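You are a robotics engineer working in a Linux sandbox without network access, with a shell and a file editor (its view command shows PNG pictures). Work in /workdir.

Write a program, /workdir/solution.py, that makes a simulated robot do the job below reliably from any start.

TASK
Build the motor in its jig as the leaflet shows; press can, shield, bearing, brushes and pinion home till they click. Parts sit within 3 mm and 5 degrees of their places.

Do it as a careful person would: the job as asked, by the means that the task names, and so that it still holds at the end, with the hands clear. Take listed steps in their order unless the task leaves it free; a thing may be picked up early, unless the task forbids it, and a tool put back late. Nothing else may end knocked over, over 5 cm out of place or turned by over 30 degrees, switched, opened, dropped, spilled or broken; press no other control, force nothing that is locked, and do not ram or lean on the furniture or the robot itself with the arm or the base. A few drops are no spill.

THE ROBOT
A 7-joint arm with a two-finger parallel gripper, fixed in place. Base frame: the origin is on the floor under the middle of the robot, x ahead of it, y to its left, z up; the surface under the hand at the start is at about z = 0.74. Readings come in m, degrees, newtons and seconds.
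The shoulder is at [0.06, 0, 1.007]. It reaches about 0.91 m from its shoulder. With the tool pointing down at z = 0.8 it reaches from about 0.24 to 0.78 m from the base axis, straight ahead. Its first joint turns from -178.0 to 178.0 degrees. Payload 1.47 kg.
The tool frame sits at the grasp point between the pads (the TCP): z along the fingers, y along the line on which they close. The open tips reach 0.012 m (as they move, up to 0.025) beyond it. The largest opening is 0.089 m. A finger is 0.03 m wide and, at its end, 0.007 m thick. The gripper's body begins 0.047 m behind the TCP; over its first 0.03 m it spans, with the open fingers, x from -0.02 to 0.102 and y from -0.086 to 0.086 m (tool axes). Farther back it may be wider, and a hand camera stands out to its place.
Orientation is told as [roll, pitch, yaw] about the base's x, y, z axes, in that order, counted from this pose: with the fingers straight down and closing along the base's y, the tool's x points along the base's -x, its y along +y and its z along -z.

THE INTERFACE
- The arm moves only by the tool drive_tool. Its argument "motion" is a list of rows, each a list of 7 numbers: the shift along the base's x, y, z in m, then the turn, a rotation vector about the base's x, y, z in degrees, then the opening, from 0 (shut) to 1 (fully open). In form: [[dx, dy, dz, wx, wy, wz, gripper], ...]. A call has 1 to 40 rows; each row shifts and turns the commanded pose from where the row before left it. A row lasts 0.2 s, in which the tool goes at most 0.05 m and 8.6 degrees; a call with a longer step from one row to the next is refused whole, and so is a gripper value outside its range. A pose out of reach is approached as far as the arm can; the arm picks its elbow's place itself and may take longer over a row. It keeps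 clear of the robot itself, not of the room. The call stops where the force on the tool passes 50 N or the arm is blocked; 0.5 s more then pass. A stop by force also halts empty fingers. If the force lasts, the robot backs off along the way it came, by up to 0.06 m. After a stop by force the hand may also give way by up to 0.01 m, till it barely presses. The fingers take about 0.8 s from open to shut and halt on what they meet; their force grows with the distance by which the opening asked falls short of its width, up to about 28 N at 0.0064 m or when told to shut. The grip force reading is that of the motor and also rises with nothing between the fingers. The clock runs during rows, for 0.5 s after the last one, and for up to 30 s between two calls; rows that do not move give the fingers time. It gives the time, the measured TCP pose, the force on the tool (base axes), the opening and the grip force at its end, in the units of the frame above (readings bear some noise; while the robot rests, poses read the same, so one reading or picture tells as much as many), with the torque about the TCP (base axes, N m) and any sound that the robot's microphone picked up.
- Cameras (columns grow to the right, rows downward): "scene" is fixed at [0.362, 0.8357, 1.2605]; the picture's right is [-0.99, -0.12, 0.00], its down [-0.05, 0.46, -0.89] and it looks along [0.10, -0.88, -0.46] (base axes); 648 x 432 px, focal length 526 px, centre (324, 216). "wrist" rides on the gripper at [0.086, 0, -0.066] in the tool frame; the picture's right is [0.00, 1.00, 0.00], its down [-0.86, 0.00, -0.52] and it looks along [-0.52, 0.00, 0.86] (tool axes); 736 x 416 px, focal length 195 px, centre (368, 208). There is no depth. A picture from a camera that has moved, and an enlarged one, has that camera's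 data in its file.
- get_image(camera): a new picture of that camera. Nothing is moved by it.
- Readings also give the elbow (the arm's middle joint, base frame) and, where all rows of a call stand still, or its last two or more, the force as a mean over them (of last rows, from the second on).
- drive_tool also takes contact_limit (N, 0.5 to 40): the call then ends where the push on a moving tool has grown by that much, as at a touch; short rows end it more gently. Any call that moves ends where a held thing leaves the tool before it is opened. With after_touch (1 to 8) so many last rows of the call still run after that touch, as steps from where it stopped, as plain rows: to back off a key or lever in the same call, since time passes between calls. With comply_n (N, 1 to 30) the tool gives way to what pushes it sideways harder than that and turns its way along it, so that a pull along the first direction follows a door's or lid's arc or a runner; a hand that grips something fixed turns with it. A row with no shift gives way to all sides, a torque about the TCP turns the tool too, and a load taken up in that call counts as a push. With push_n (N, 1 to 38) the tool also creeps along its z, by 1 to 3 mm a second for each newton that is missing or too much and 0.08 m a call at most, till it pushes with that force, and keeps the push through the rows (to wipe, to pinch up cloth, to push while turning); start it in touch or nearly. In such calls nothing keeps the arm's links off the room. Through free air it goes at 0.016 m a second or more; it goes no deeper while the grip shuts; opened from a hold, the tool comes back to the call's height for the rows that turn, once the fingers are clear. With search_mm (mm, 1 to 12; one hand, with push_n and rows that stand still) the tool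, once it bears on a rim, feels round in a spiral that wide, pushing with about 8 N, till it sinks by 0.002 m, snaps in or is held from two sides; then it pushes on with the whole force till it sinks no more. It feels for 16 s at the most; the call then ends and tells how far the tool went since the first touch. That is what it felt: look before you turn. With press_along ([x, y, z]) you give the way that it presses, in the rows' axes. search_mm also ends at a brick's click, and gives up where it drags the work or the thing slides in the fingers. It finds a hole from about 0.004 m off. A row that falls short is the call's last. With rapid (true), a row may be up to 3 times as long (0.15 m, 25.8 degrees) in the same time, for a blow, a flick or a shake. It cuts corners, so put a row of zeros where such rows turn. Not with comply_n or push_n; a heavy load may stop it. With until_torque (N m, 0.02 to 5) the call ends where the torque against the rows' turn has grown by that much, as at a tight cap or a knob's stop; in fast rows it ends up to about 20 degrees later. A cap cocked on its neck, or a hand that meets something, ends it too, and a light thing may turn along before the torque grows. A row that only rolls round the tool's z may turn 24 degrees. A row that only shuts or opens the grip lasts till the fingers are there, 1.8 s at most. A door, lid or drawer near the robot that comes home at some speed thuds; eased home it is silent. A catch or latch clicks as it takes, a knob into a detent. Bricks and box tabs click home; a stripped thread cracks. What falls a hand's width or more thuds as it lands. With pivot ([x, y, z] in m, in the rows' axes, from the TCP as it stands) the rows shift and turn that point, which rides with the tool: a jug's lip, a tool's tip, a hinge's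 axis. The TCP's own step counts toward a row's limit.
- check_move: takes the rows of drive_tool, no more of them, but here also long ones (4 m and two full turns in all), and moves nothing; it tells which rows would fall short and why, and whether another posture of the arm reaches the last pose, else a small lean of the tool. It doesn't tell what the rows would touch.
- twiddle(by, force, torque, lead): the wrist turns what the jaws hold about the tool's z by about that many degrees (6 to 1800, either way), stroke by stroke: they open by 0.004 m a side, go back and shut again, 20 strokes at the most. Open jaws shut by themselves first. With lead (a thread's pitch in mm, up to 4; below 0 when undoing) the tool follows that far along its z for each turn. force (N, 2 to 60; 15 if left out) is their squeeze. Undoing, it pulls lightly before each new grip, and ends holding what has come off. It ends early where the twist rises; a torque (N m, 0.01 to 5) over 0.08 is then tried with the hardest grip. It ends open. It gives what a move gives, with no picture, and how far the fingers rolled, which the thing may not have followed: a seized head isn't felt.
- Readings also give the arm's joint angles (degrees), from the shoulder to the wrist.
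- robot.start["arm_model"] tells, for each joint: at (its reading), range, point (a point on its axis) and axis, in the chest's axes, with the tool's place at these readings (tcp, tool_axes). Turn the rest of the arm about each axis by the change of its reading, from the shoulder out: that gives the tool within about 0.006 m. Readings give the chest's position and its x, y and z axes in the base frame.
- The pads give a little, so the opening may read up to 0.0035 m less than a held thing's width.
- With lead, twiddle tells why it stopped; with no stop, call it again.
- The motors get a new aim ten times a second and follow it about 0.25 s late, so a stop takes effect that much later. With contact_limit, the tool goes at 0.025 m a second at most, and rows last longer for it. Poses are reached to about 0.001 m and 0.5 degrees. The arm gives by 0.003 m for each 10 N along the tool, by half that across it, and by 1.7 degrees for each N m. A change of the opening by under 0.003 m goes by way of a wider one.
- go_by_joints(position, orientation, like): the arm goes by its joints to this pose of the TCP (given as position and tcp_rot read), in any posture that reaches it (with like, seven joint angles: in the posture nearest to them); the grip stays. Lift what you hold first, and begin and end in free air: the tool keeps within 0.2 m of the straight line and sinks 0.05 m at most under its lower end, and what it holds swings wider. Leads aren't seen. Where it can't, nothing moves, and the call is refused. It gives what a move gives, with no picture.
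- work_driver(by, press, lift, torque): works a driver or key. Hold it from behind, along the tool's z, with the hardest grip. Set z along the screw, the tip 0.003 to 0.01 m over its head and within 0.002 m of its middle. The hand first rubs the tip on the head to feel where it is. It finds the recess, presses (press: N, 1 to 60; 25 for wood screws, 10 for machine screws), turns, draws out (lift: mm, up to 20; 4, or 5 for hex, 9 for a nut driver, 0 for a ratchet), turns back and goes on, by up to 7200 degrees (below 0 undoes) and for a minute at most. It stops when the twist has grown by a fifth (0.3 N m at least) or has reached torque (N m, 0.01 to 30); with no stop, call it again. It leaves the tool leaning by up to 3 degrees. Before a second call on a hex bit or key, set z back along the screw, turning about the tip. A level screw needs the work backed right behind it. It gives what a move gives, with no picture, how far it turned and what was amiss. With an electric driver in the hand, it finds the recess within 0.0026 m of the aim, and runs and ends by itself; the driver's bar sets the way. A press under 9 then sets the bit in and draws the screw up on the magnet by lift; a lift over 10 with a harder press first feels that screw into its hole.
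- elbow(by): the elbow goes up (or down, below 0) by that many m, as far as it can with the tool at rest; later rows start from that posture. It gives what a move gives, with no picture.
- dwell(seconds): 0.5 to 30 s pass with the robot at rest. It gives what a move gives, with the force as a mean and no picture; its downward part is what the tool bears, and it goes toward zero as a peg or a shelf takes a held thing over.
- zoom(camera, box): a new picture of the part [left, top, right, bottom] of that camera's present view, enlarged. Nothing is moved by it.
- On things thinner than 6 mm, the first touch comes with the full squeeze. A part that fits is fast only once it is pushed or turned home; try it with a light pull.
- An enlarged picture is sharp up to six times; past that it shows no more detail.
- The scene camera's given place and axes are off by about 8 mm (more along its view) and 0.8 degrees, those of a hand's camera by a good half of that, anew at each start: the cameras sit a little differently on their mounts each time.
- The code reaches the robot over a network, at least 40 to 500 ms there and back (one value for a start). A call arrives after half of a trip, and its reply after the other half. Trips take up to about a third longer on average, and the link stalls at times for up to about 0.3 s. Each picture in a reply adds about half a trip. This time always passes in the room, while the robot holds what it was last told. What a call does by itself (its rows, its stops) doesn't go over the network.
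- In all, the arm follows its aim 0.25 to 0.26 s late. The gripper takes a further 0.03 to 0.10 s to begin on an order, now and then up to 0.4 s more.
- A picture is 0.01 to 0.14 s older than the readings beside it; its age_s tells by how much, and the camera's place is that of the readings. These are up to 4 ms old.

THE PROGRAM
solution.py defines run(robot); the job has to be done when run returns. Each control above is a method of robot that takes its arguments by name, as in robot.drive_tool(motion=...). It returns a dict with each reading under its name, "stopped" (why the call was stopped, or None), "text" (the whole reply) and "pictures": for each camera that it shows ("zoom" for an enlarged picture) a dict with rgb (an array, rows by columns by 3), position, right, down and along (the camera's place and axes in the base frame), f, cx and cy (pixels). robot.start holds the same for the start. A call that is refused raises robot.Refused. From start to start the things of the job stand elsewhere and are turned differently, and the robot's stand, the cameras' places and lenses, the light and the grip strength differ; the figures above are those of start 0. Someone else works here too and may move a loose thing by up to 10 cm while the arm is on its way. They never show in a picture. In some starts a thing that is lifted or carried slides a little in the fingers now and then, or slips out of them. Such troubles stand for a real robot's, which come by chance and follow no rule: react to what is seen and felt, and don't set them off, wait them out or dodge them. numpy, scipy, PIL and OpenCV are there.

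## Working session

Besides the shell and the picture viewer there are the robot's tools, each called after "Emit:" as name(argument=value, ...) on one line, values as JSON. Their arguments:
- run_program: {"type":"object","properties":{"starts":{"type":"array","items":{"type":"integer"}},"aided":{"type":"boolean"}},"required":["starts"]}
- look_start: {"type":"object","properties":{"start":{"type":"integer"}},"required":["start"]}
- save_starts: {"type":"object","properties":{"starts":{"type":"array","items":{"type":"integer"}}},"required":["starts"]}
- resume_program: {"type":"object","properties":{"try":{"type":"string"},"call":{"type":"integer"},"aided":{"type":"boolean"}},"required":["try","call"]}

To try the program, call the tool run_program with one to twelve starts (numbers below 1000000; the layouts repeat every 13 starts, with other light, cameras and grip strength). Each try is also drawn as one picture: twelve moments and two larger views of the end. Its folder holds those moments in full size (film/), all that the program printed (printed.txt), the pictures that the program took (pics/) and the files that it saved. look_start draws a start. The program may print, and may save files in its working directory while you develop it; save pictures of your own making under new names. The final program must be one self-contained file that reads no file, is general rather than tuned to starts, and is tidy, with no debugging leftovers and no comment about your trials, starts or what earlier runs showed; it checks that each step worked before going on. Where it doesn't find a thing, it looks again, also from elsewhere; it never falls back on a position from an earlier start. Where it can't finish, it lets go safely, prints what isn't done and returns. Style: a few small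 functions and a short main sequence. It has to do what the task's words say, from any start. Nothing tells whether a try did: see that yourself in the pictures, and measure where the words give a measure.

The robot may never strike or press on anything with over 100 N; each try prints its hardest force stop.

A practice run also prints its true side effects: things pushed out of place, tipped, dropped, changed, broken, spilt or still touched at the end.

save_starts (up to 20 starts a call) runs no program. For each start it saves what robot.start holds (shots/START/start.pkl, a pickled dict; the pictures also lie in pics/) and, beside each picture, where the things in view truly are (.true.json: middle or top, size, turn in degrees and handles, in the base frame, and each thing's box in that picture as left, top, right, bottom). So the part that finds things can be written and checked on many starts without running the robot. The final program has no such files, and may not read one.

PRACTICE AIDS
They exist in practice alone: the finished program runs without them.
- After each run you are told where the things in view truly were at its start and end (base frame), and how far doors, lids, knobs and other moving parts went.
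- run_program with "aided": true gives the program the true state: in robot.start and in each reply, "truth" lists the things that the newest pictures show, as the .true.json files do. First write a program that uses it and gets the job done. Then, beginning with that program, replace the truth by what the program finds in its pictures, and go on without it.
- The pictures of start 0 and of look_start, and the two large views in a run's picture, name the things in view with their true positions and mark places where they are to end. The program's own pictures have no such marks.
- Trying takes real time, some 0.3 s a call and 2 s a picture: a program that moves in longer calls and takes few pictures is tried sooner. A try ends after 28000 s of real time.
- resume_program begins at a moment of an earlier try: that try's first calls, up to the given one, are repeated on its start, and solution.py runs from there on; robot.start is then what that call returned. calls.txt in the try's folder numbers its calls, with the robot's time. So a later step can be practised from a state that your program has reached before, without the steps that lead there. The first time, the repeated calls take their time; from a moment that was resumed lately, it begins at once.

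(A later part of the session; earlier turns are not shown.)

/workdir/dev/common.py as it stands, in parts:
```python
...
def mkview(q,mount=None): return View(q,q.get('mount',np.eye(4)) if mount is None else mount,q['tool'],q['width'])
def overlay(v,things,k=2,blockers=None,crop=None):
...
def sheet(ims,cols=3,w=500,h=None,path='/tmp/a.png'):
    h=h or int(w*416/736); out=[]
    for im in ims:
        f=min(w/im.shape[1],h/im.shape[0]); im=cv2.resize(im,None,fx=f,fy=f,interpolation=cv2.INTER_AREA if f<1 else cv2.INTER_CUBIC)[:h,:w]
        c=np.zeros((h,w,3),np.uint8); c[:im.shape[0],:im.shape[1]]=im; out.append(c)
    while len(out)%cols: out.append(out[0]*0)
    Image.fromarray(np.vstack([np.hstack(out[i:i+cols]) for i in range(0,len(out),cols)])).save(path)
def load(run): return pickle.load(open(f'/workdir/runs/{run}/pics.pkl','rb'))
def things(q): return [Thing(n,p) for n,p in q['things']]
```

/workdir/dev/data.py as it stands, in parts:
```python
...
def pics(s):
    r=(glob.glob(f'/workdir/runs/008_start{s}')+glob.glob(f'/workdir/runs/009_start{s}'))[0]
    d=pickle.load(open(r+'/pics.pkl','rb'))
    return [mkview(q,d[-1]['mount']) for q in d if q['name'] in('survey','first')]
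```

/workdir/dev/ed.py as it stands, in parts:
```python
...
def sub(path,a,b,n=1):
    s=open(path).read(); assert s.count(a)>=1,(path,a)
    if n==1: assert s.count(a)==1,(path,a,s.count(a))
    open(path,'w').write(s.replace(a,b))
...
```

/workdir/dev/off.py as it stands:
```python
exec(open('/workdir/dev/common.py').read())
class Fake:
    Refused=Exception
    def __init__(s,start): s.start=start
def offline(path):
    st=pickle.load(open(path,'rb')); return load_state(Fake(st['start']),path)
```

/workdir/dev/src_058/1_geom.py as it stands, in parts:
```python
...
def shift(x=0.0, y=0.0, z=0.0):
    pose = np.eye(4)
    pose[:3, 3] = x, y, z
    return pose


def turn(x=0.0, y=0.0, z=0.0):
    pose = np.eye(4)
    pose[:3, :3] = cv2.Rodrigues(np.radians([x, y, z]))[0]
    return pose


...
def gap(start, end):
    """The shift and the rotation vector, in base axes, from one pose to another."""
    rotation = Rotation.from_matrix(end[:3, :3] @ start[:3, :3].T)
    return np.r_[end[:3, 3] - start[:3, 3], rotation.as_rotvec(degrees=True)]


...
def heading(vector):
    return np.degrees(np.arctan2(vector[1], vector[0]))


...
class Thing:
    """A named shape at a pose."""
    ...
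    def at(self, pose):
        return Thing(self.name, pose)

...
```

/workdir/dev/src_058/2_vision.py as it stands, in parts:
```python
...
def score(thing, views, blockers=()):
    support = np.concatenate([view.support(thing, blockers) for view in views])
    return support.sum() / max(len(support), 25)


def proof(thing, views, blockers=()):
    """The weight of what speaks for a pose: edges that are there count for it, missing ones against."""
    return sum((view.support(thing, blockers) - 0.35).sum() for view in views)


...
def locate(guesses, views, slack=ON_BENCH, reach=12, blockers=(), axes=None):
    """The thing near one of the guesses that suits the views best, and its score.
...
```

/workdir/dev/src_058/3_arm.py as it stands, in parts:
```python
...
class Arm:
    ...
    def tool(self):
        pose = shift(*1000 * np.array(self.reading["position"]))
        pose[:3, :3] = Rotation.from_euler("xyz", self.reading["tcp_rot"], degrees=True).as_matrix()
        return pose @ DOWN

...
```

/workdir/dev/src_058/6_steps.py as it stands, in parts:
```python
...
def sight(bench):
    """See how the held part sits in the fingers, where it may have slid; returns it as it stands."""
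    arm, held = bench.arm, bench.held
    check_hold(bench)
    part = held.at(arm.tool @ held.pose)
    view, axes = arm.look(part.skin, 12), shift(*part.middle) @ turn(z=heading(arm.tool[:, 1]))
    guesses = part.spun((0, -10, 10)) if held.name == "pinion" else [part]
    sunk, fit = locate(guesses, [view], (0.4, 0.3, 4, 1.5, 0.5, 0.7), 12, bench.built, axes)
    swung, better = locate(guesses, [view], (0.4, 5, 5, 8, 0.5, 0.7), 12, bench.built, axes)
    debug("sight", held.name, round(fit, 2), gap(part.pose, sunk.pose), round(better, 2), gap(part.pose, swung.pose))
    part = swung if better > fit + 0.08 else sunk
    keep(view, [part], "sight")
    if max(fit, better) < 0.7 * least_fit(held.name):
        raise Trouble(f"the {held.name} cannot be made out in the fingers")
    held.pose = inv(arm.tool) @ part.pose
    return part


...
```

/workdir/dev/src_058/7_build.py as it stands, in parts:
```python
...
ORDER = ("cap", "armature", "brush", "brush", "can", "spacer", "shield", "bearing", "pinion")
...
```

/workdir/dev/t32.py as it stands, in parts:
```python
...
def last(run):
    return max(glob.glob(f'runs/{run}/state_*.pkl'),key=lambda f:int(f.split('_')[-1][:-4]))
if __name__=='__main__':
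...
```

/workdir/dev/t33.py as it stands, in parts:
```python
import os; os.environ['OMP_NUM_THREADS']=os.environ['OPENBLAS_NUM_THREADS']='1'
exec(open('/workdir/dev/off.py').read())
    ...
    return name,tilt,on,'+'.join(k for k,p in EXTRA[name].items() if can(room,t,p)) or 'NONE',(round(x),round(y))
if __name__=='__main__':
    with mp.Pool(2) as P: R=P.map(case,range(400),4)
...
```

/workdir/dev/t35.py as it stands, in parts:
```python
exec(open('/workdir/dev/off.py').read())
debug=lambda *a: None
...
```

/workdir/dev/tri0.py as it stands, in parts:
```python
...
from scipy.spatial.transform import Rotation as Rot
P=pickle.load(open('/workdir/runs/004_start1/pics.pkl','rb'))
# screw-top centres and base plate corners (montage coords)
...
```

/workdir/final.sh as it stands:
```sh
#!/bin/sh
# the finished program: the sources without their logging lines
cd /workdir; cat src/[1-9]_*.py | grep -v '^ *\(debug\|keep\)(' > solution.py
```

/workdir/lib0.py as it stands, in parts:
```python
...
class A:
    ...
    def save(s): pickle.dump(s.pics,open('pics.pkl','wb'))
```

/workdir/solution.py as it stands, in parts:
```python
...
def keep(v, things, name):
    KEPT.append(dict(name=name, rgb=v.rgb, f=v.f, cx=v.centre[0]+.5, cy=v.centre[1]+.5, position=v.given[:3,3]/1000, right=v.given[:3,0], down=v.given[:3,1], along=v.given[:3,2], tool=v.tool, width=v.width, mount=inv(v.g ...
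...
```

```bash
cd /workdir && awk '/TROUBLE a move/,/does not go in/' runs/058_start88/log.txt | grep -v "step\|push\|tilts" | cut -c1-170 | head -16; python3 - <<'E'
exec(open('/workdir/dev/common.py').read())
P=load('058_start88'); S=[i for i,q in enumerate(P) if q['name'] in('sight','confirm') and q['things'][0][0]=='brush']
print([(i,P[i]['name']) for i in S])
sheet([overlay(mkview(P[j]),things(P[j]),k=1) for j in S[:8]],4,380)
E
```

```text
TROUBLE a move was stopped in row 13: the held thing left the tool; the commanded pose is now the measured one [539.7 229.9 819.5]
STATE brush 171 t 314.5 cpu 27
  id brush 90 0.67 red 0.67 31
confirm brush 0.8 [ 0.23 -0.34 -0.04 -0.02 -0.02 -0.11]
grip brush 14.9 tilt 12 [-0.09  0.34 -0.35 -0.18  0.01  0.04]
sight brush 0.58 [ 0.16  0.09  0.36 -0.44 -0.05  0.02] 0.55 [ 0.17 -1.22  1.03 -0.37 -0.1   0.12]
hover [ 0.01 -0.48  0.35 -0.16  0.14 -0.36]
   [189] STOP stopped in row 14: the force on the tool changed by as much as was asked; the commanded pose now lies on the row's line, as far along as the tool got
   [196] STOP stopped in row 3: the force on the tool changed by as much as was asked; the commanded pose now lies on the row's line, as far along as the tool got
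   [210] HEARD snap
STATE brush 213 t 379.9 cpu 28
propped brush 0.69 0.71 [545.36 219.64 748.22] 92
confirm brush 0.69 [-0.03 -0.03  0.03 -0.02 -0.   -0.37]
propped brush 0.77 0.77 [544.77 218.8  748.2 ] 91
confirm brush 0.77 [-0.33 -0.46 -0.01 -0.03  0.01  0.06]
grip brush 15.4 tilt 12 [-0.28  0.46  0.09 -0.05 -0.02  0.24]
[(27, 'confirm'), (30, 'confirm'), (31, 'sight'), (33, 'confirm'), (34, 'confirm'), (35, 'sight'), (36, 'sight'), (37, 'sight'), (39, 'confirm'), (41, 'confirm'), (42, 'confirm'), (43, 'sight')]
```

View /tmp/a.png

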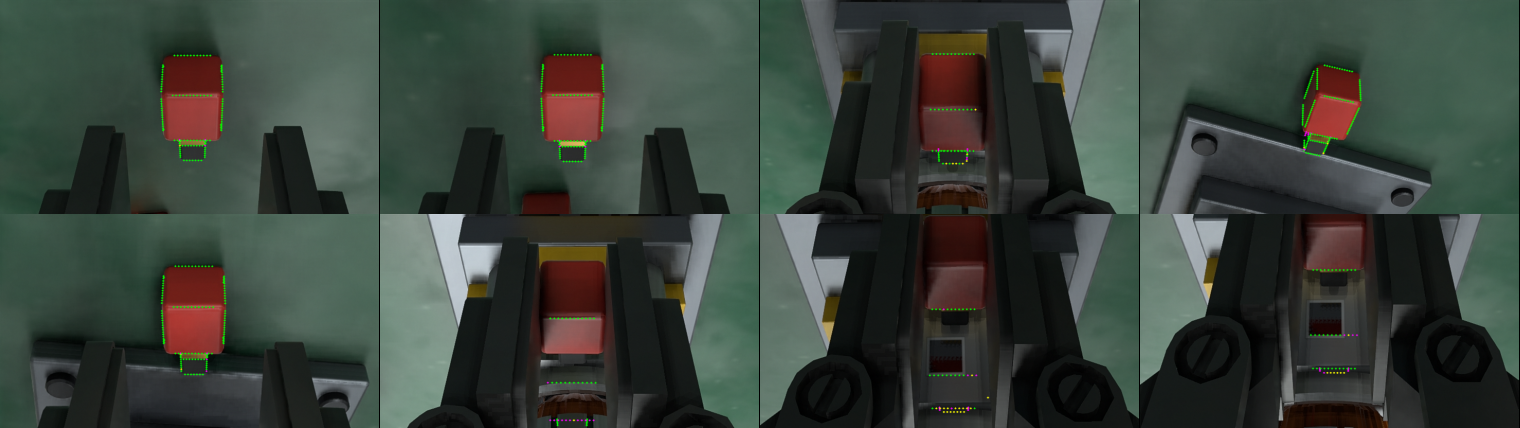

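```bash
cd /workdir; cat > dev/t37.py <<'E'
import os; os.environ['OMP_NUM_THREADS']=os.environ['OPENBLAS_NUM_THREADS']='1'
exec(open('/workdir/dev/off.py').read())
import multiprocessing as mp, re
def one(d):
    L=[l.replace('[',' ').replace(']',' ').split() for l in open(d+'/log.txt') if l.startswith('sight')]
    P=[q for q in pickle.load(open(d+'/pics.pkl','rb')) if q['name']=='sight']
    st=pickle.load(open(max(glob.glob(d+'/state_*.pkl'),key=lambda f:int(f.split('_')[-1][:-4])),'rb'))
    built=[Thing('jig',st['jig'])]+[Thing(*t) for t in st['built']]; out=[]
    for w,q in zip(L,P):
        f,g,f2,g2=float(w[2]),np.array(w[3:9],float),float(w[9]),np.array(w[10:16],float); g=g2 if f2>f+.08 else g
        res=things(q)[0]; pose=turn(*-g[3:])@res.pose; pose[:3,3]=res.pose[:3,3]-g[:3]; part=res.at(pose)
        if part.name!='brush' and np.abs(g[:3]).max()<2: continue
        bl=built[:1+ORDER.index(part.name)]; v=mkview(q); axes=shift(*part.middle)@turn(z=heading(v.tool[:,1]))
        stay,fs=locate([part],[v],(0.4,0.3,4,1.5,0.5,0.7),1.5,bl,axes)
        out.append((d.split('/')[-1],part.name,g[:3].round(1).tolist(),round(score(res,[v],bl),2),round(proof(res,[v],bl)),'stay',gap(part.pose,stay.pose)[:3].round(1).tolist(),round(fs,2),round(proof(stay,[v],bl))))
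    return out
if __name__=='__main__':
    ds=[d for r in('040','046','048','050','052','058') for d in sorted(glob.glob(f'runs/{r}_*'))]
    with mp.Pool(2) as p: R=sum(p.map(one,ds),[])
    print('brush sights',sum(r[1]=='brush' for r in R))
    for r in R:
        if max(map(abs,r[2]))>2.4: print(*r)
E
python3 dev/t37.py
```

```text
brush sights 125
040_start46 cap [0.6, 0.2, -6.9] 0.68 79 stay [0.3, 0.2, -1.5] 0.27 -19
040_start46 can [-0.5, 0.2, -4.3] 0.65 67 stay [0.3, 0.2, 1.6] 0.15 -45
046_start55 brush [0.1, -0.1, -2.7] 0.62 18 stay [0.0, 0.0, -2.0] 0.28 -5
046_start58 armature [-3.4, 1.8, 0.5] 0.52 28 stay [-0.9, 0.4, 1.8] 0.39 6
048_start72 armature [-0.5, -3.3, -0.4] 0.47 23 stay [-0.1, -1.7, -0.3] 0.36 2
050_start80 brush [-0.5, 2.5, 2.1] 0.69 21 stay [-0.4, 0.1, 0.2] 0.58 16
052_start80 armature [-0.4, -0.0, -2.5] 0.49 33 stay [-0.3, -0.1, -2.5] 0.5 34
052_start81 can [-0.1, -0.1, -3.8] 0.66 81 stay [-0.1, -0.1, -3.8] 0.66 81
052_start81 shield [-0.1, -0.2, -3.1] 0.68 91 stay [-0.1, -0.2, -3.1] 0.68 91
058_start88 brush [-0.2, 0.0, 13.0] 0.5 7 stay [-0.2, -0.1, -2.1] 0.58 16
058_start88 brush [-0.0, -6.4, 5.8] 0.39 1 stay [-0.6, -0.0, -1.4] 0.41 5
058_start95 cap [2.6, 0.4, -0.2] 0.64 66 stay [-0.3, 0.3, -1.7] 0.55 45
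```

```bash
cd /workdir && cat > /tmp/e.py <<'E'
exec(open('/workdir/dev/ed.py').read())
sub('src/6_steps.py','''    sunk, fit = locate(guesses, [view], (0.4, 0.3, 4, 1.5, 0.5, 0.7), 12, bench.built, axes)
''','''    fits = [locate(guesses, [view], (0.4, 0.3, 4, 1.5, 0.5, 0.7), reach, bench.built, axes)
            for reach in (12, 2)]
    sunk, fit = max(fits, key=lambda fit: proof(fit[0], [view], bench.built))
''')
E
python3 /tmp/e.py; cat > dev/t38.py <<'E'
import os; os.environ['OMP_NUM_THREADS']=os.environ['OPENBLAS_NUM_THREADS']='1'
exec(open('/workdir/dev/off.py').read())
import multiprocessing as mp, types
debug=keep=lambda *a: None
def one(d):
    L=[l.replace('[',' ').replace(']',' ').split() for l in open(d+'/log.txt') if l.startswith('sight')]
    P=[q for q in pickle.load(open(d+'/pics.pkl','rb')) if q['name']=='sight']
    st=pickle.load(open(max(glob.glob(d+'/state_*.pkl'),key=lambda f:int(f.split('_')[-1][:-4])),'rb'))
    built=[Thing('jig',st['jig'])]+[Thing(*t) for t in st['built']]; out=[]
    for w,q in zip(L,P):
        f,g,f2,g2=float(w[2]),np.array(w[3:9],float),float(w[9]),np.array(w[10:16],float); g=g2 if f2>f+.08 else g
        res=things(q)[0]; pose=turn(*-g[3:])@res.pose; pose[:3,3]=res.pose[:3,3]-g[:3]; v=mkview(q)
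        arm=types.SimpleNamespace(tool=v.tool,holding=True,look=lambda *a:v)
        b=types.SimpleNamespace(arm=arm,held=res.at(inv(v.tool)@pose),built=built[:1+ORDER.index(res.name)])
        new=sight(b); out.append((d.split('/')[-1],res.name,g[:3].round(1).tolist(),gap(pose,new.pose)[:3].round(1).tolist(),norm(new.middle-res.middle)))
    return out
if __name__=='__main__':
    ds=[d for r in('040','046','048','050','052','058') for d in sorted(glob.glob(f'runs/{r}_*'))]
    with mp.Pool(2) as p: R=sum(p.map(one,ds),[])
    print('sights',len(R))
    for r in R:
        if r[-1]>.6: print(*r[:-1])
E
timeout 560 python3 dev/t38.py
```

```text
sights 513
050_start77 armature [0.3, 0.3, 0.7] [-0.5, 0.2, 1.5]
058_start88 brush [-0.2, 0.0, 13.0] [-0.2, 0.0, -2.4]
058_start88 brush [-0.0, -6.4, 5.8] [-0.6, -0.0, -1.4]
058_start94 brush [-0.2, -0.9, 2.4] [-0.2, -0.0, 1.6]
```

```bash
cd /workdir && ./final.sh && awk 'length>110' solution.py | wc -l; grep -c "debug\|keep(\|pickle\|TEST" solution.py; python3 -c "
import ast,importlib.util,re
src=open('solution.py').read(); t=ast.parse(src)
spec=importlib.util.spec_from_file_location('s','solution.py'); m=importlib.util.module_from_spec(spec); spec.loader.exec_module(m); print('import ok', len(src.splitlines()))
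names=[n.name for n in ast.walk(t) if isinstance(n,(ast.FunctionDef,ast.ClassDef))]+[x.id for n in t.body if isinstance(n,ast.Assign) for x in n.targets if isinstance(x,ast.Name)]
print([n for n in names if len(re.findall(r'\b'+n+r'\b',src))<2])
"; cp solution.py dev/final_059.py
```

```text
0
0
import ok 1555
['run']
```

Emit:
run_program(starts=[100,101,102,103,104,105,106,107,108,109,110,111])

```text
start 100: the program ran to its end; ended at 753 s after 445 calls; force stops 0; side effects: none; picture: runs/059_start100/film.png
truly, at the start (base frame, m): brush end cap middle [0.675, 0.322, 0.76], turned 169.0 degrees; wound armature middle [0.799, 0.411, 0.759], turned -81.0 degrees; brass spacer middle [0.579, -0.012, 0.745], turned 7.0 degrees; motor can middle [0.514, 0.263, 0.77], turned -172.0 degrees; front shield middle [0.806, 0.135, 0.749], turned -63.0 degrees; front bearing middle [0.417, 0.168, 0.745], turned -8.0 degrees; brush cartridge middle [0.723, 0.209, 0.747], turned 30.0 degrees; brush cartridge middle [0.498, 0.018, 0.747], turned 34.0 degrees; motor pinion middle [0.549, 0.162, 0.748], turned -26.0 degrees
truly, at the end (base frame, m): brush end cap middle [0.64, 0.2, 0.78], turned 90.0 degrees; wound armature middle [0.64, 0.2, 0.827], turned 0.0 degrees; motor can middle [0.64, 0.2, 0.824], turned -88.0 degrees; front shield middle [0.64, 0.2, 0.859], turned -89.0 degrees; front bearing middle [0.64, 0.2, 0.868], turned 97.0 degrees; brush cartridge middle [0.64, 0.231, 0.783], turned 0.0 degrees; brush cartridge middle [0.64, 0.168, 0.783], turned 0.0 degrees; motor pinion middle [0.64, 0.2, 0.886], turned 120.0 degrees; armature stand middle [0.64, 0.435, 0.756], turned -90.0 degrees; leaflet middle [0.99, 0.255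, 0.873], turned -90.0 degrees
a move was stopped in row 8: the held thing left the tool; the commanded pose is now the measured one

start 101: the program ran to its end; ended at 701 s after 401 calls; force stops 0; side effects: none; picture: runs/059_start101/film.png
truly, at the start (base frame, m): brush end cap middle [0.423, 0.375, 0.76], turned -73.0 degrees; wound armature middle [0.66, 0.425, 0.759], turned 153.0 degrees; brass spacer middle [0.621, 0.14, 0.745], turned -177.0 degrees; motor can middle [0.675, 0.287, 0.77], turned -24.0 degrees; front shield middle [0.416, 0.217, 0.749], turned 10.0 degrees; front bearing middle [0.492, -0.003, 0.745], turned -7.0 degrees; brush cartridge middle [0.54, 0.16, 0.747], turned 3.0 degrees; brush cartridge middle [0.518, 0.088, 0.747], turned -8.0 degrees; motor pinion middle [0.678, 0.133, 0.748], turned -140.0 degrees
truly, at the end (base frame, m): brush end cap middle [0.54, 0.3, 0.78], turned 90.0 degrees; wound armature middle [0.54, 0.3, 0.827], turned 5.0 degrees; motor can middle [0.54, 0.3, 0.824], turned -90.0 degrees; front shield middle [0.54, 0.3, 0.859], turned 89.0 degrees; front bearing middle [0.54, 0.3, 0.868], turned 110.0 degrees; brush cartridge middle [0.54, 0.332, 0.783], turned -180.0 degrees; brush cartridge middle [0.54, 0.268, 0.783], turned 0.0 degrees; motor pinion middle [0.54, 0.3, 0.886], turned -29.0 degrees; armature stand middle [0.54, 0.535, 0.756], turned -90.0 degrees; leaflet middle [0.864, 0.36, 0.873], turned -82.0 degrees
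a move was stopped in row 26: the held thing left the tool; the commanded pose is now the measured one
the armature is no longer where it was
the pinion is no longer where it was

start 102: the program ran to its end; ended at 694 s after 381 calls; force stops 0; side effects: none; picture: runs/059_start102/film.png
truly, at the start (base frame, m): brush end cap middle [0.406, 0.1, 0.76], turned 171.0 degrees; wound armature middle [0.685, 0.473, 0.759], turned -1.0 degrees; brass spacer middle [0.546, 0.447, 0.745], turned -148.0 degrees; motor can middle [0.685, 0.33, 0.77], turned 17.0 degrees; front shield middle [0.623, 0.1, 0.749], turned 81.0 degrees; front bearing middle [0.6, 0.002, 0.745], turned 12.0 degrees; brush cartridge middle [0.402, 0.296, 0.747], turned 45.0 degrees; brush cartridge middle [0.413, 0.182, 0.747], turned -41.0 degrees; motor pinion middle [0.47, 0.232, 0.748], turned 100.0 degrees; armature stand middle [0.54, 0.535, 0.756], turned -90.0 degrees
truly, at the end (base frame, m): brush end cap middle [0.54, 0.3, 0.78], turned 90.0 degrees; wound armature middle [0.54, 0.3, 0.827], turned -120.0 degrees; motor can middle [0.54, 0.3, 0.824], turned -90.0 degrees; front shield middle [0.54, 0.3, 0.859], turned 90.0 degrees; front bearing middle [0.54, 0.3, 0.868], turned 132.0 degrees; brush cartridge middle [0.54, 0.268, 0.783], turned 0.0 degrees; brush cartridge middle [0.54, 0.331, 0.783], turned 180.0 degrees; motor pinion middle [0.54, 0.3, 0.886], turned 122.0 degrees; armature stand middle [0.54, 0.535, 0.756], turned -90.0 degrees; leaflet middle [0.858, 0.316, 0.873], turned -97.0 degrees

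start 103: the program ran to its end; ended at 777 s after 445 calls; force stops 0; side effects: none; picture: runs/059_start103/film.png
truly, at the start (base frame, m): brush end cap middle [0.462, 0.334, 0.76], turned -98.0 degrees; wound armature middle [0.652, 0.25, 0.759], turned 93.0 degrees; brass spacer middle [0.669, 0.089, 0.745], turned -69.0 degrees; motor can middle [0.712, 0.387, 0.77], turned 140.0 degrees; front shield middle [0.71, 0.165, 0.749], turned -116.0 degrees; front bearing middle [0.277, 0.131, 0.745], turned -58.0 degrees; brush cartridge middle [0.505, 0.063, 0.747], turned -20.0 degrees; brush cartridge middle [0.48, -0.013, 0.747], turned 0.0 degrees; motor pinion middle [0.549, 0.089, 0.748], turned 24.0 degrees; armature stand middle [0.54, 0.435, 0.756], turned -90.0 degrees
truly, at the end (base frame, m): brush end cap middle [0.54, 0.2, 0.78], turned -90.0 degrees; wound armature middle [0.54, 0.2, 0.827], turned 121.0 degrees; motor can middle [0.54, 0.2, 0.824], turned -90.0 degrees; front shield middle [0.54, 0.2, 0.859], turned 180.0 degrees; front bearing middle [0.54, 0.2, 0.868], turned 48.0 degrees; brush cartridge middle [0.54, 0.232, 0.783], turned -180.0 degrees; brush cartridge middle [0.54, 0.168, 0.783], turned 0.0 degrees; motor pinion middle [0.54, 0.2, 0.886], turned 153.0 degrees; armature stand middle [0.54, 0.435, 0.756], turned -90.0 degrees; leaflet middle [0.887, 0.237, 0.873], turned -88.0 degrees
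a move was stopped in row 16: the held thing left the tool; the commanded pose is now the measured one
a move was stopped in row 11: the held thing left the tool; the commanded pose is now the measured one

start 104: the program ran to its end; ended at 770 s after 453 calls; force stops 0; side effects: none; picture: runs/059_start104/film.png
truly, at the start (base frame, m): brush end cap middle [0.704, 0.183, 0.76], turned 150.0 degrees; wound armature middle [0.467, 0.084, 0.759], turned 46.0 degrees; brass spacer middle [0.382, 0.28, 0.745], turned -165.0 degrees; motor can middle [0.449, 0.202, 0.77], turned 42.0 degrees; front shield middle [0.574, 0.235, 0.749], turned -38.0 degrees; front bearing middle [0.683, -0.131, 0.745], turned 128.0 degrees; brush cartridge middle [0.568, -0.07, 0.747], turned -30.0 degrees; brush cartridge middle [0.491, -0.025, 0.747], turned -23.0 degrees; motor pinion middle [0.642, 0.107, 0.748], turned 71.0 degrees; armature stand middle [0.54, 0.335, 0.756], turned -90.0 degrees
truly, at the end (base frame, m): brush end cap middle [0.54, 0.1, 0.78], turned 90.0 degrees; wound armature middle [0.54, 0.1, 0.827], turned 76.0 degrees; motor can middle [0.54, 0.1, 0.824], turned -90.0 degrees; front shield middle [0.54, 0.1, 0.859], turned -89.0 degrees; front bearing middle [0.54, 0.1, 0.868], turned -128.0 degrees; brush cartridge middle [0.54, 0.131, 0.783], turned 180.0 degrees; brush cartridge middle [0.54, 0.068, 0.783], turned 0.0 degrees; motor pinion middle [0.54, 0.1, 0.886], turned 91.0 degrees; armature stand middle [0.54, 0.335, 0.756], turned -90.0 degrees; leaflet middle [0.868, 0.114, 0.873], turned -92.0 degrees
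a move was stopped in row 10: the held thing left the tool; the commanded pose is now the measured one

start 105: the program ran to its end; ended at 648 s after 398 calls; force stops 0; side effects: none; picture: runs/059_start105/film.png
truly, at the start (base frame, m): brush end cap middle [0.457, 0.281, 0.76], turned -123.0 degrees; wound armature middle [0.662, 0.245, 0.759], turned -165.0 degrees; brass spacer middle [0.506, -0.155, 0.745], turned 3.0 degrees; motor can middle [0.425, 0.067, 0.77], turned 136.0 degrees; front shield middle [0.675, 0.088, 0.749], turned -140.0 degrees; front bearing middle [0.381, 0.174, 0.745], turned -145.0 degrees; brush cartridge middle [0.607, 0.007, 0.747], turned 13.0 degrees; brush cartridge middle [0.586, -0.087, 0.747], turned -2.0 degrees; motor pinion middle [0.547, 0.045, 0.748], turned 100.0 degrees; armature stand middle [0.54, 0.385, 0.756], turned -90.0 degrees
truly, at the end (base frame, m): brush end cap middle [0.54, 0.15, 0.78], turned -90.0 degrees; wound armature middle [0.54, 0.15, 0.827], turned -90.0 degrees; motor can middle [0.54, 0.15, 0.824], turned -90.0 degrees; front shield middle [0.54, 0.15, 0.859], turned -91.0 degrees; front bearing middle [0.54, 0.15, 0.868], turned -39.0 degrees; brush cartridge middle [0.54, 0.182, 0.783], turned 180.0 degrees; brush cartridge middle [0.54, 0.118, 0.783], turned 0.0 degrees; motor pinion middle [0.54, 0.15, 0.886], turned 62.0 degrees; armature stand middle [0.54, 0.385, 0.756], turned -90.0 degrees; leaflet middle [0.899, 0.017, 0.873], turned -86.0 degrees

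start 106: the program ran to its end; ended at 714 s after 401 calls; force stops 0; side effects: none; picture: runs/059_start106/film.png
truly, at the start (base frame, m): brush end cap middle [0.692, -0.01, 0.76], turned -114.0 degrees; wound armature middle [0.487, 0.035, 0.759], turned 6.0 degrees; brass spacer middle [0.532, 0.259, 0.745], turned 142.0 degrees; motor can middle [0.74, 0.126, 0.77], turned -125.0 degrees; front shield middle [0.73, 0.261, 0.749], turned -64.0 degrees; front bearing middle [0.466, -0.069, 0.745], turned 83.0 degrees; brush cartridge middle [0.62, 0.051, 0.747], turned -10.0 degrees; brush cartridge middle [0.616, -0.052, 0.747], turned -23.0 degrees; motor pinion middle [0.605, -0.002, 0.748], turned 84.0 degrees; armature stand middle [0.59, 0.385, 0.756], turned -90.0 degrees
truly, at the end (base frame, m): brush end cap middle [0.59, 0.15, 0.78], turned 90.0 degrees; wound armature middle [0.59, 0.15, 0.827], turned 24.0 degrees; motor can middle [0.59, 0.15, 0.824], turned -90.0 degrees; front shield middle [0.59, 0.15, 0.859], turned 1.0 degrees; front bearing middle [0.59, 0.15, 0.868], turned -174.0 degrees; brush cartridge middle [0.59, 0.181, 0.783], turned 180.0 degrees; brush cartridge middle [0.59, 0.118, 0.783], turned 0.0 degrees; motor pinion middle [0.59, 0.15, 0.886], turned 152.0 degrees; armature stand middle [0.59, 0.385, 0.756], turned -90.0 degrees; leaflet middle [0.908, 0.128, 0.873], turned -92.0 degrees
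the armature is no longer where it was

start 107: the program ran to its end; ended at 676 s after 412 calls; force stops 0; side effects: none; picture: runs/059_start107/film.png
truly, at the start (base frame, m): brush end cap middle [0.548, 0.268, 0.76], turned -108.0 degrees; wound armature middle [0.675, 0.189, 0.759], turned -25.0 degrees; brass spacer middle [0.498, 0.168, 0.745], turned 175.0 degrees; motor can middle [0.738, 0.363, 0.77], turned -126.0 degrees; front shield middle [0.573, -0.111, 0.749], turned -63.0 degrees; front bearing middle [0.709, 0.042, 0.745], turned -167.0 degrees; brush cartridge middle [0.437, 0.063, 0.747], turned -8.0 degrees; brush cartridge middle [0.585, -0.005, 0.747], turned 6.0 degrees; motor pinion middle [0.652, 0.026, 0.748], turned -144.0 degrees; armature stand middle [0.59, 0.385, 0.756], turned -90.0 degrees
truly, at the end (base frame, m): brush end cap middle [0.59, 0.15, 0.78], turned -90.0 degrees; wound armature middle [0.59, 0.15, 0.827], turned -105.0 degrees; motor can middle [0.59, 0.15, 0.824], turned -90.0 degrees; front shield middle [0.59, 0.15, 0.859], turned 1.0 degrees; front bearing middle [0.59, 0.15, 0.868], turned -67.0 degrees; brush cartridge middle [0.59, 0.118, 0.783], turned 0.0 degrees; brush cartridge middle [0.59, 0.182, 0.783], turned -180.0 degrees; motor pinion middle [0.59, 0.15, 0.886], turned -89.0 degrees; armature stand middle [0.59, 0.385, 0.756], turned -90.0 degrees; leaflet middle [0.889, 0.023, 0.873], turned -101.0 degrees
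the shield is no longer where it was

start 108: the program ran to its end; ended at 1130 s after 630 calls; force stops 0; side effects: none; picture: runs/059_start108/film.png
truly, at the start (base frame, m): brush end cap middle [0.396, 0.269, 0.76], turned -69.0 degrees; wound armature middle [0.412, 0.14, 0.759], turned -166.0 degrees; brass spacer middle [0.584, 0.2, 0.745], turned -120.0 degrees; motor can middle [0.653, 0.226, 0.77], turned 174.0 degrees; front shield middle [0.524, -0.222, 0.749], turned 114.0 degrees; front bearing middle [0.494, 0.201, 0.745], turned -7.0 degrees; brush cartridge middle [0.627, -0.051, 0.747], turned 14.0 degrees; brush cartridge middle [0.525, -0.072, 0.747], turned -11.0 degrees; motor pinion middle [0.737, 0.081, 0.748], turned 55.0 degrees; armature stand middle [0.54, 0.335, 0.756], turned -90.0 degrees
truly, at the end (base frame, m): brush end cap middle [0.54, 0.1, 0.78], turned -90.0 degrees; wound armature middle [0.54, 0.1, 0.827], turned -76.0 degrees; motor can middle [0.54, 0.1, 0.824], turned -90.0 degrees; front shield middle [0.54, 0.1, 0.859], turned -178.0 degrees; front bearing middle [0.54, 0.1, 0.868], turned -53.0 degrees; brush cartridge middle [0.54, 0.069, 0.783], turned 0.0 degrees; brush cartridge middle [0.54, 0.132, 0.783], turned -180.0 degrees; motor pinion middle [0.54, 0.1, 0.886], turned 120.0 degrees; armature stand middle [0.54, 0.335, 0.756], turned -90.0 degrees; leaflet middle [0.869, 0.223, 0.873], turned -89.0 degrees
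the cap is no longer where it was
a move was stopped in row 13: the held thing left the tool; the commanded pose is now the measured one
a move was stopped in row 15: the held thing left the tool; the commanded pose is now the measured one
a move was stopped in row 9: the held thing left the tool; the commanded pose is now the measured one
a move was stopped in row 26: the held thing left the tool; the commanded pose is now the measured one
a joint has come apart; pressing the can again
a joint has come apart; pressing the shield again
a joint has come apart; pressing the bearing again
a joint has come apart; pressing the pinion again
a joint has come apart; pressing the can again

start 109: the program ran to its end; ended at 743 s after 446 calls; force stops 0; side effects: none; picture: runs/059_start109/film.png
truly, at the start (base frame, m): brush end cap middle [0.393, 0.149, 0.76], turned -163.0 degrees; wound armature middle [0.593, 0.162, 0.778], turned 87.0 degrees; brass spacer middle [0.633, -0.012, 0.745], turned -125.0 degrees; motor can middle [0.765, 0.144, 0.77], turned 72.0 degrees; front shield middle [0.679, -0.162, 0.749], turned 99.0 degrees; front bearing middle [0.502, -0.077, 0.745], turned -31.0 degrees; brush cartridge middle [0.662, 0.037, 0.747], turned 4.0 degrees; brush cartridge middle [0.418, 0.041, 0.747], turned -27.0 degrees; motor pinion middle [0.448, -0.1, 0.748], turned -23.0 degrees; armature stand middle [0.59, 0.385, 0.756], turned -90.0 degrees
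truly, at the end (base frame, m): brush end cap middle [0.59, 0.15, 0.78], turned -90.0 degrees; wound armature middle [0.591, 0.15, 0.827], turned -116.0 degrees; motor can middle [0.59, 0.15, 0.824], turned -90.0 degrees; front shield middle [0.59, 0.15, 0.859], turned 180.0 degrees; front bearing middle [0.59, 0.15, 0.868], turned 75.0 degrees; brush cartridge middle [0.59, 0.118, 0.783], turned 0.0 degrees; brush cartridge middle [0.59, 0.182, 0.783], turned 180.0 degrees; motor pinion middle [0.591, 0.15, 0.886], turned 62.0 degrees; armature stand middle [0.59, 0.385, 0.756], turned -90.0 degrees; leaflet middle [0.968, 0.047, 0.873], turned -90.0 degrees

start 110: the program ran to its end; ended at 731 s after 408 calls; force stops 0; side effects: none; picture: runs/059_start110/film.png
truly, at the start (base frame, m): brush end cap middle [0.649, 0.271, 0.76], turned -86.0 degrees; wound armature middle [0.674, 0.591, 0.759], turned -162.0 degrees; brass spacer middle [0.419, 0.284, 0.745], turned 50.0 degrees; motor can middle [0.596, 0.414, 0.77], turned -122.0 degrees; front shield middle [0.402, 0.104, 0.749], turned -138.0 degrees; front bearing middle [0.438, 0.332, 0.745], turned 103.0 degrees; brush cartridge middle [0.51, 0.19, 0.747], turned -7.0 degrees; brush cartridge middle [0.511, 0.066, 0.747], turned 4.0 degrees; motor pinion middle [0.388, 0.346, 0.748], turned 157.0 degrees
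truly, at the end (base frame, m): brush end cap middle [0.54, 0.3, 0.78], turned 90.0 degrees; wound armature middle [0.54, 0.3, 0.827], turned -76.0 degrees; motor can middle [0.54, 0.3, 0.824], turned -90.0 degrees; front shield middle [0.54, 0.3, 0.859], turned 180.0 degrees; front bearing middle [0.54, 0.3, 0.868], turned -167.0 degrees; brush cartridge middle [0.54, 0.331, 0.783], turned -180.0 degrees; brush cartridge middle [0.54, 0.268, 0.783], turned 0.0 degrees; motor pinion middle [0.54, 0.3, 0.886], turned -178.0 degrees; armature stand middle [0.54, 0.535, 0.756], turned -90.0 degrees; leaflet middle [0.875, 0.2, 0.873], turned -95.0 degrees
a move was stopped in row 7: the held thing left the tool; the commanded pose is now the measured one

start 111: the program ran to its end; ended at 783 s after 462 calls; force stops 0; side effects: none; picture: runs/059_start111/film.png
truly, at the start (base frame, m): brush end cap middle [0.443, 0.261, 0.76], turned -125.0 degrees; wound armature middle [0.59, 0.342, 0.759], turned -43.0 degrees; brass spacer middle [0.67, -0.012, 0.745], turned 16.0 degrees; motor can middle [0.735, 0.329, 0.77], turned 138.0 degrees; front shield middle [0.476, 0.152, 0.749], turned 74.0 degrees; front bearing middle [0.734, -0.083, 0.745], turned 144.0 degrees; brush cartridge middle [0.526, 0.061, 0.747], turned 32.0 degrees; brush cartridge middle [0.442, 0.05, 0.747], turned -30.0 degrees; motor pinion middle [0.682, 0.164, 0.748], turned 8.0 degrees
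truly, at the end (base frame, m): brush end cap middle [0.59, 0.2, 0.78], turned -90.0 degrees; wound armature middle [0.59, 0.2, 0.827], turned 149.0 degrees; motor can middle [0.59, 0.2, 0.824], turned -90.0 degrees; front shield middle [0.59, 0.2, 0.859], turned 1.0 degrees; front bearing middle [0.59, 0.2, 0.868], turned -112.0 degrees; brush cartridge middle [0.59, 0.231, 0.783], turned 180.0 degrees; brush cartridge middle [0.59, 0.168, 0.783], turned 0.0 degrees; motor pinion middle [0.59, 0.2, 0.886], turned 61.0 degrees; armature stand middle [0.59, 0.435, 0.756], turned -90.0 degrees; leaflet middle [0.926, 0.159, 0.873], turned -92.0 degrees
a move was stopped in row 10: the held thing left the tool; the commanded pose is now the measured one
the armature is no longer where it was
the brush slipped out of the fingers
```

```bash
cd /workdir; cmp solution.py runs/059_start108/solution.py && cmp solution.py dev/final_059.py && echo same; for d in runs/059_start1*; do echo "$(basename $d) slips=$(grep -c 'left the tool\|slipped out' $d/printed.txt) notdone=$(grep -c 'not done' $d/printed.txt)"; done; python3 - <<'E'
from PIL import Image
W=Image.new('RGB',(1280,800))
for i,s in enumerate((108,111)):
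    W.paste(Image.open(f'/workdir/runs/059_start{s}/film.png').crop((0,600,1280,1000)),(0,400*i))
W.save('/tmp/end_108_111.png')
E
```

```text
same
059_start100 slips=1 notdone=0
059_start101 slips=1 notdone=0
059_start102 slips=0 notdone=0
059_start103 slips=2 notdone=0
059_start104 slips=1 notdone=0
059_start105 slips=0 notdone=0
059_start106 slips=0 notdone=0
059_start107 slips=0 notdone=0
059_start108 slips=4 notdone=0
059_start109 slips=0 notdone=0
059_start110 slips=1 notdone=0
059_start111 slips=2 notdone=0
```

View /tmp/end_108_111.png

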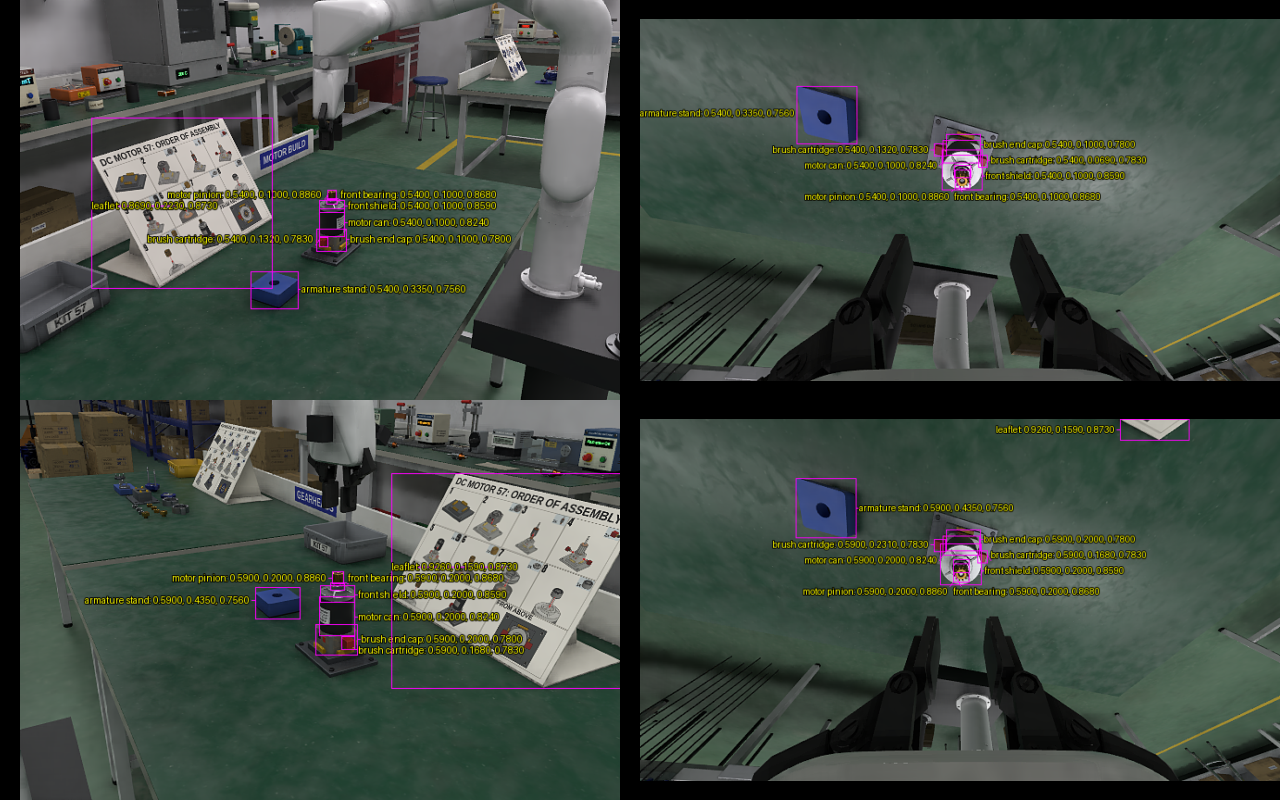

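```bash
cd /workdir && cmp solution.py dev/final_059.py && echo "identical to the tested build" && python3 -m py_compile solution.py && wc -l solution.py && echo "--- file access / truth / debug ---" && grep -nE "open\(|pickle|truth|imwrite|\.save\(|np\.load|imread|DEBUG|breakpoint" solution.py; echo "--- imports ---"; grep -nE "^(import|from) " solution.py; echo "--- prints ---"; grep -n "print(" solution.py; echo "--- words about trials ---"; grep -niE "#.*(trial|earlier run|start [0-9]|try [0-9])" solution.py; ls -d */ | head -20
```

```text
identical to the tested build
1555 solution.py
--- file access / truth / debug ---
--- imports ---
8:import itertools
9:from collections import namedtuple
11:import cv2
12:import numpy as np
13:from numpy.linalg import inv, norm
14:from scipy.optimize import least_squares
15:from scipy.spatial.transform import Rotation
--- prints ---
1229:            print(trouble)
1477:        print(f"a joint has come apart; pressing the {part.name} again")
1521:            print(trouble)
1554:        print(f"{trouble}; not done: {', '.join(left)}")
--- words about trials ---
__pycache__/
dev/
pics/
runs/
shots/
src/
start0/
```

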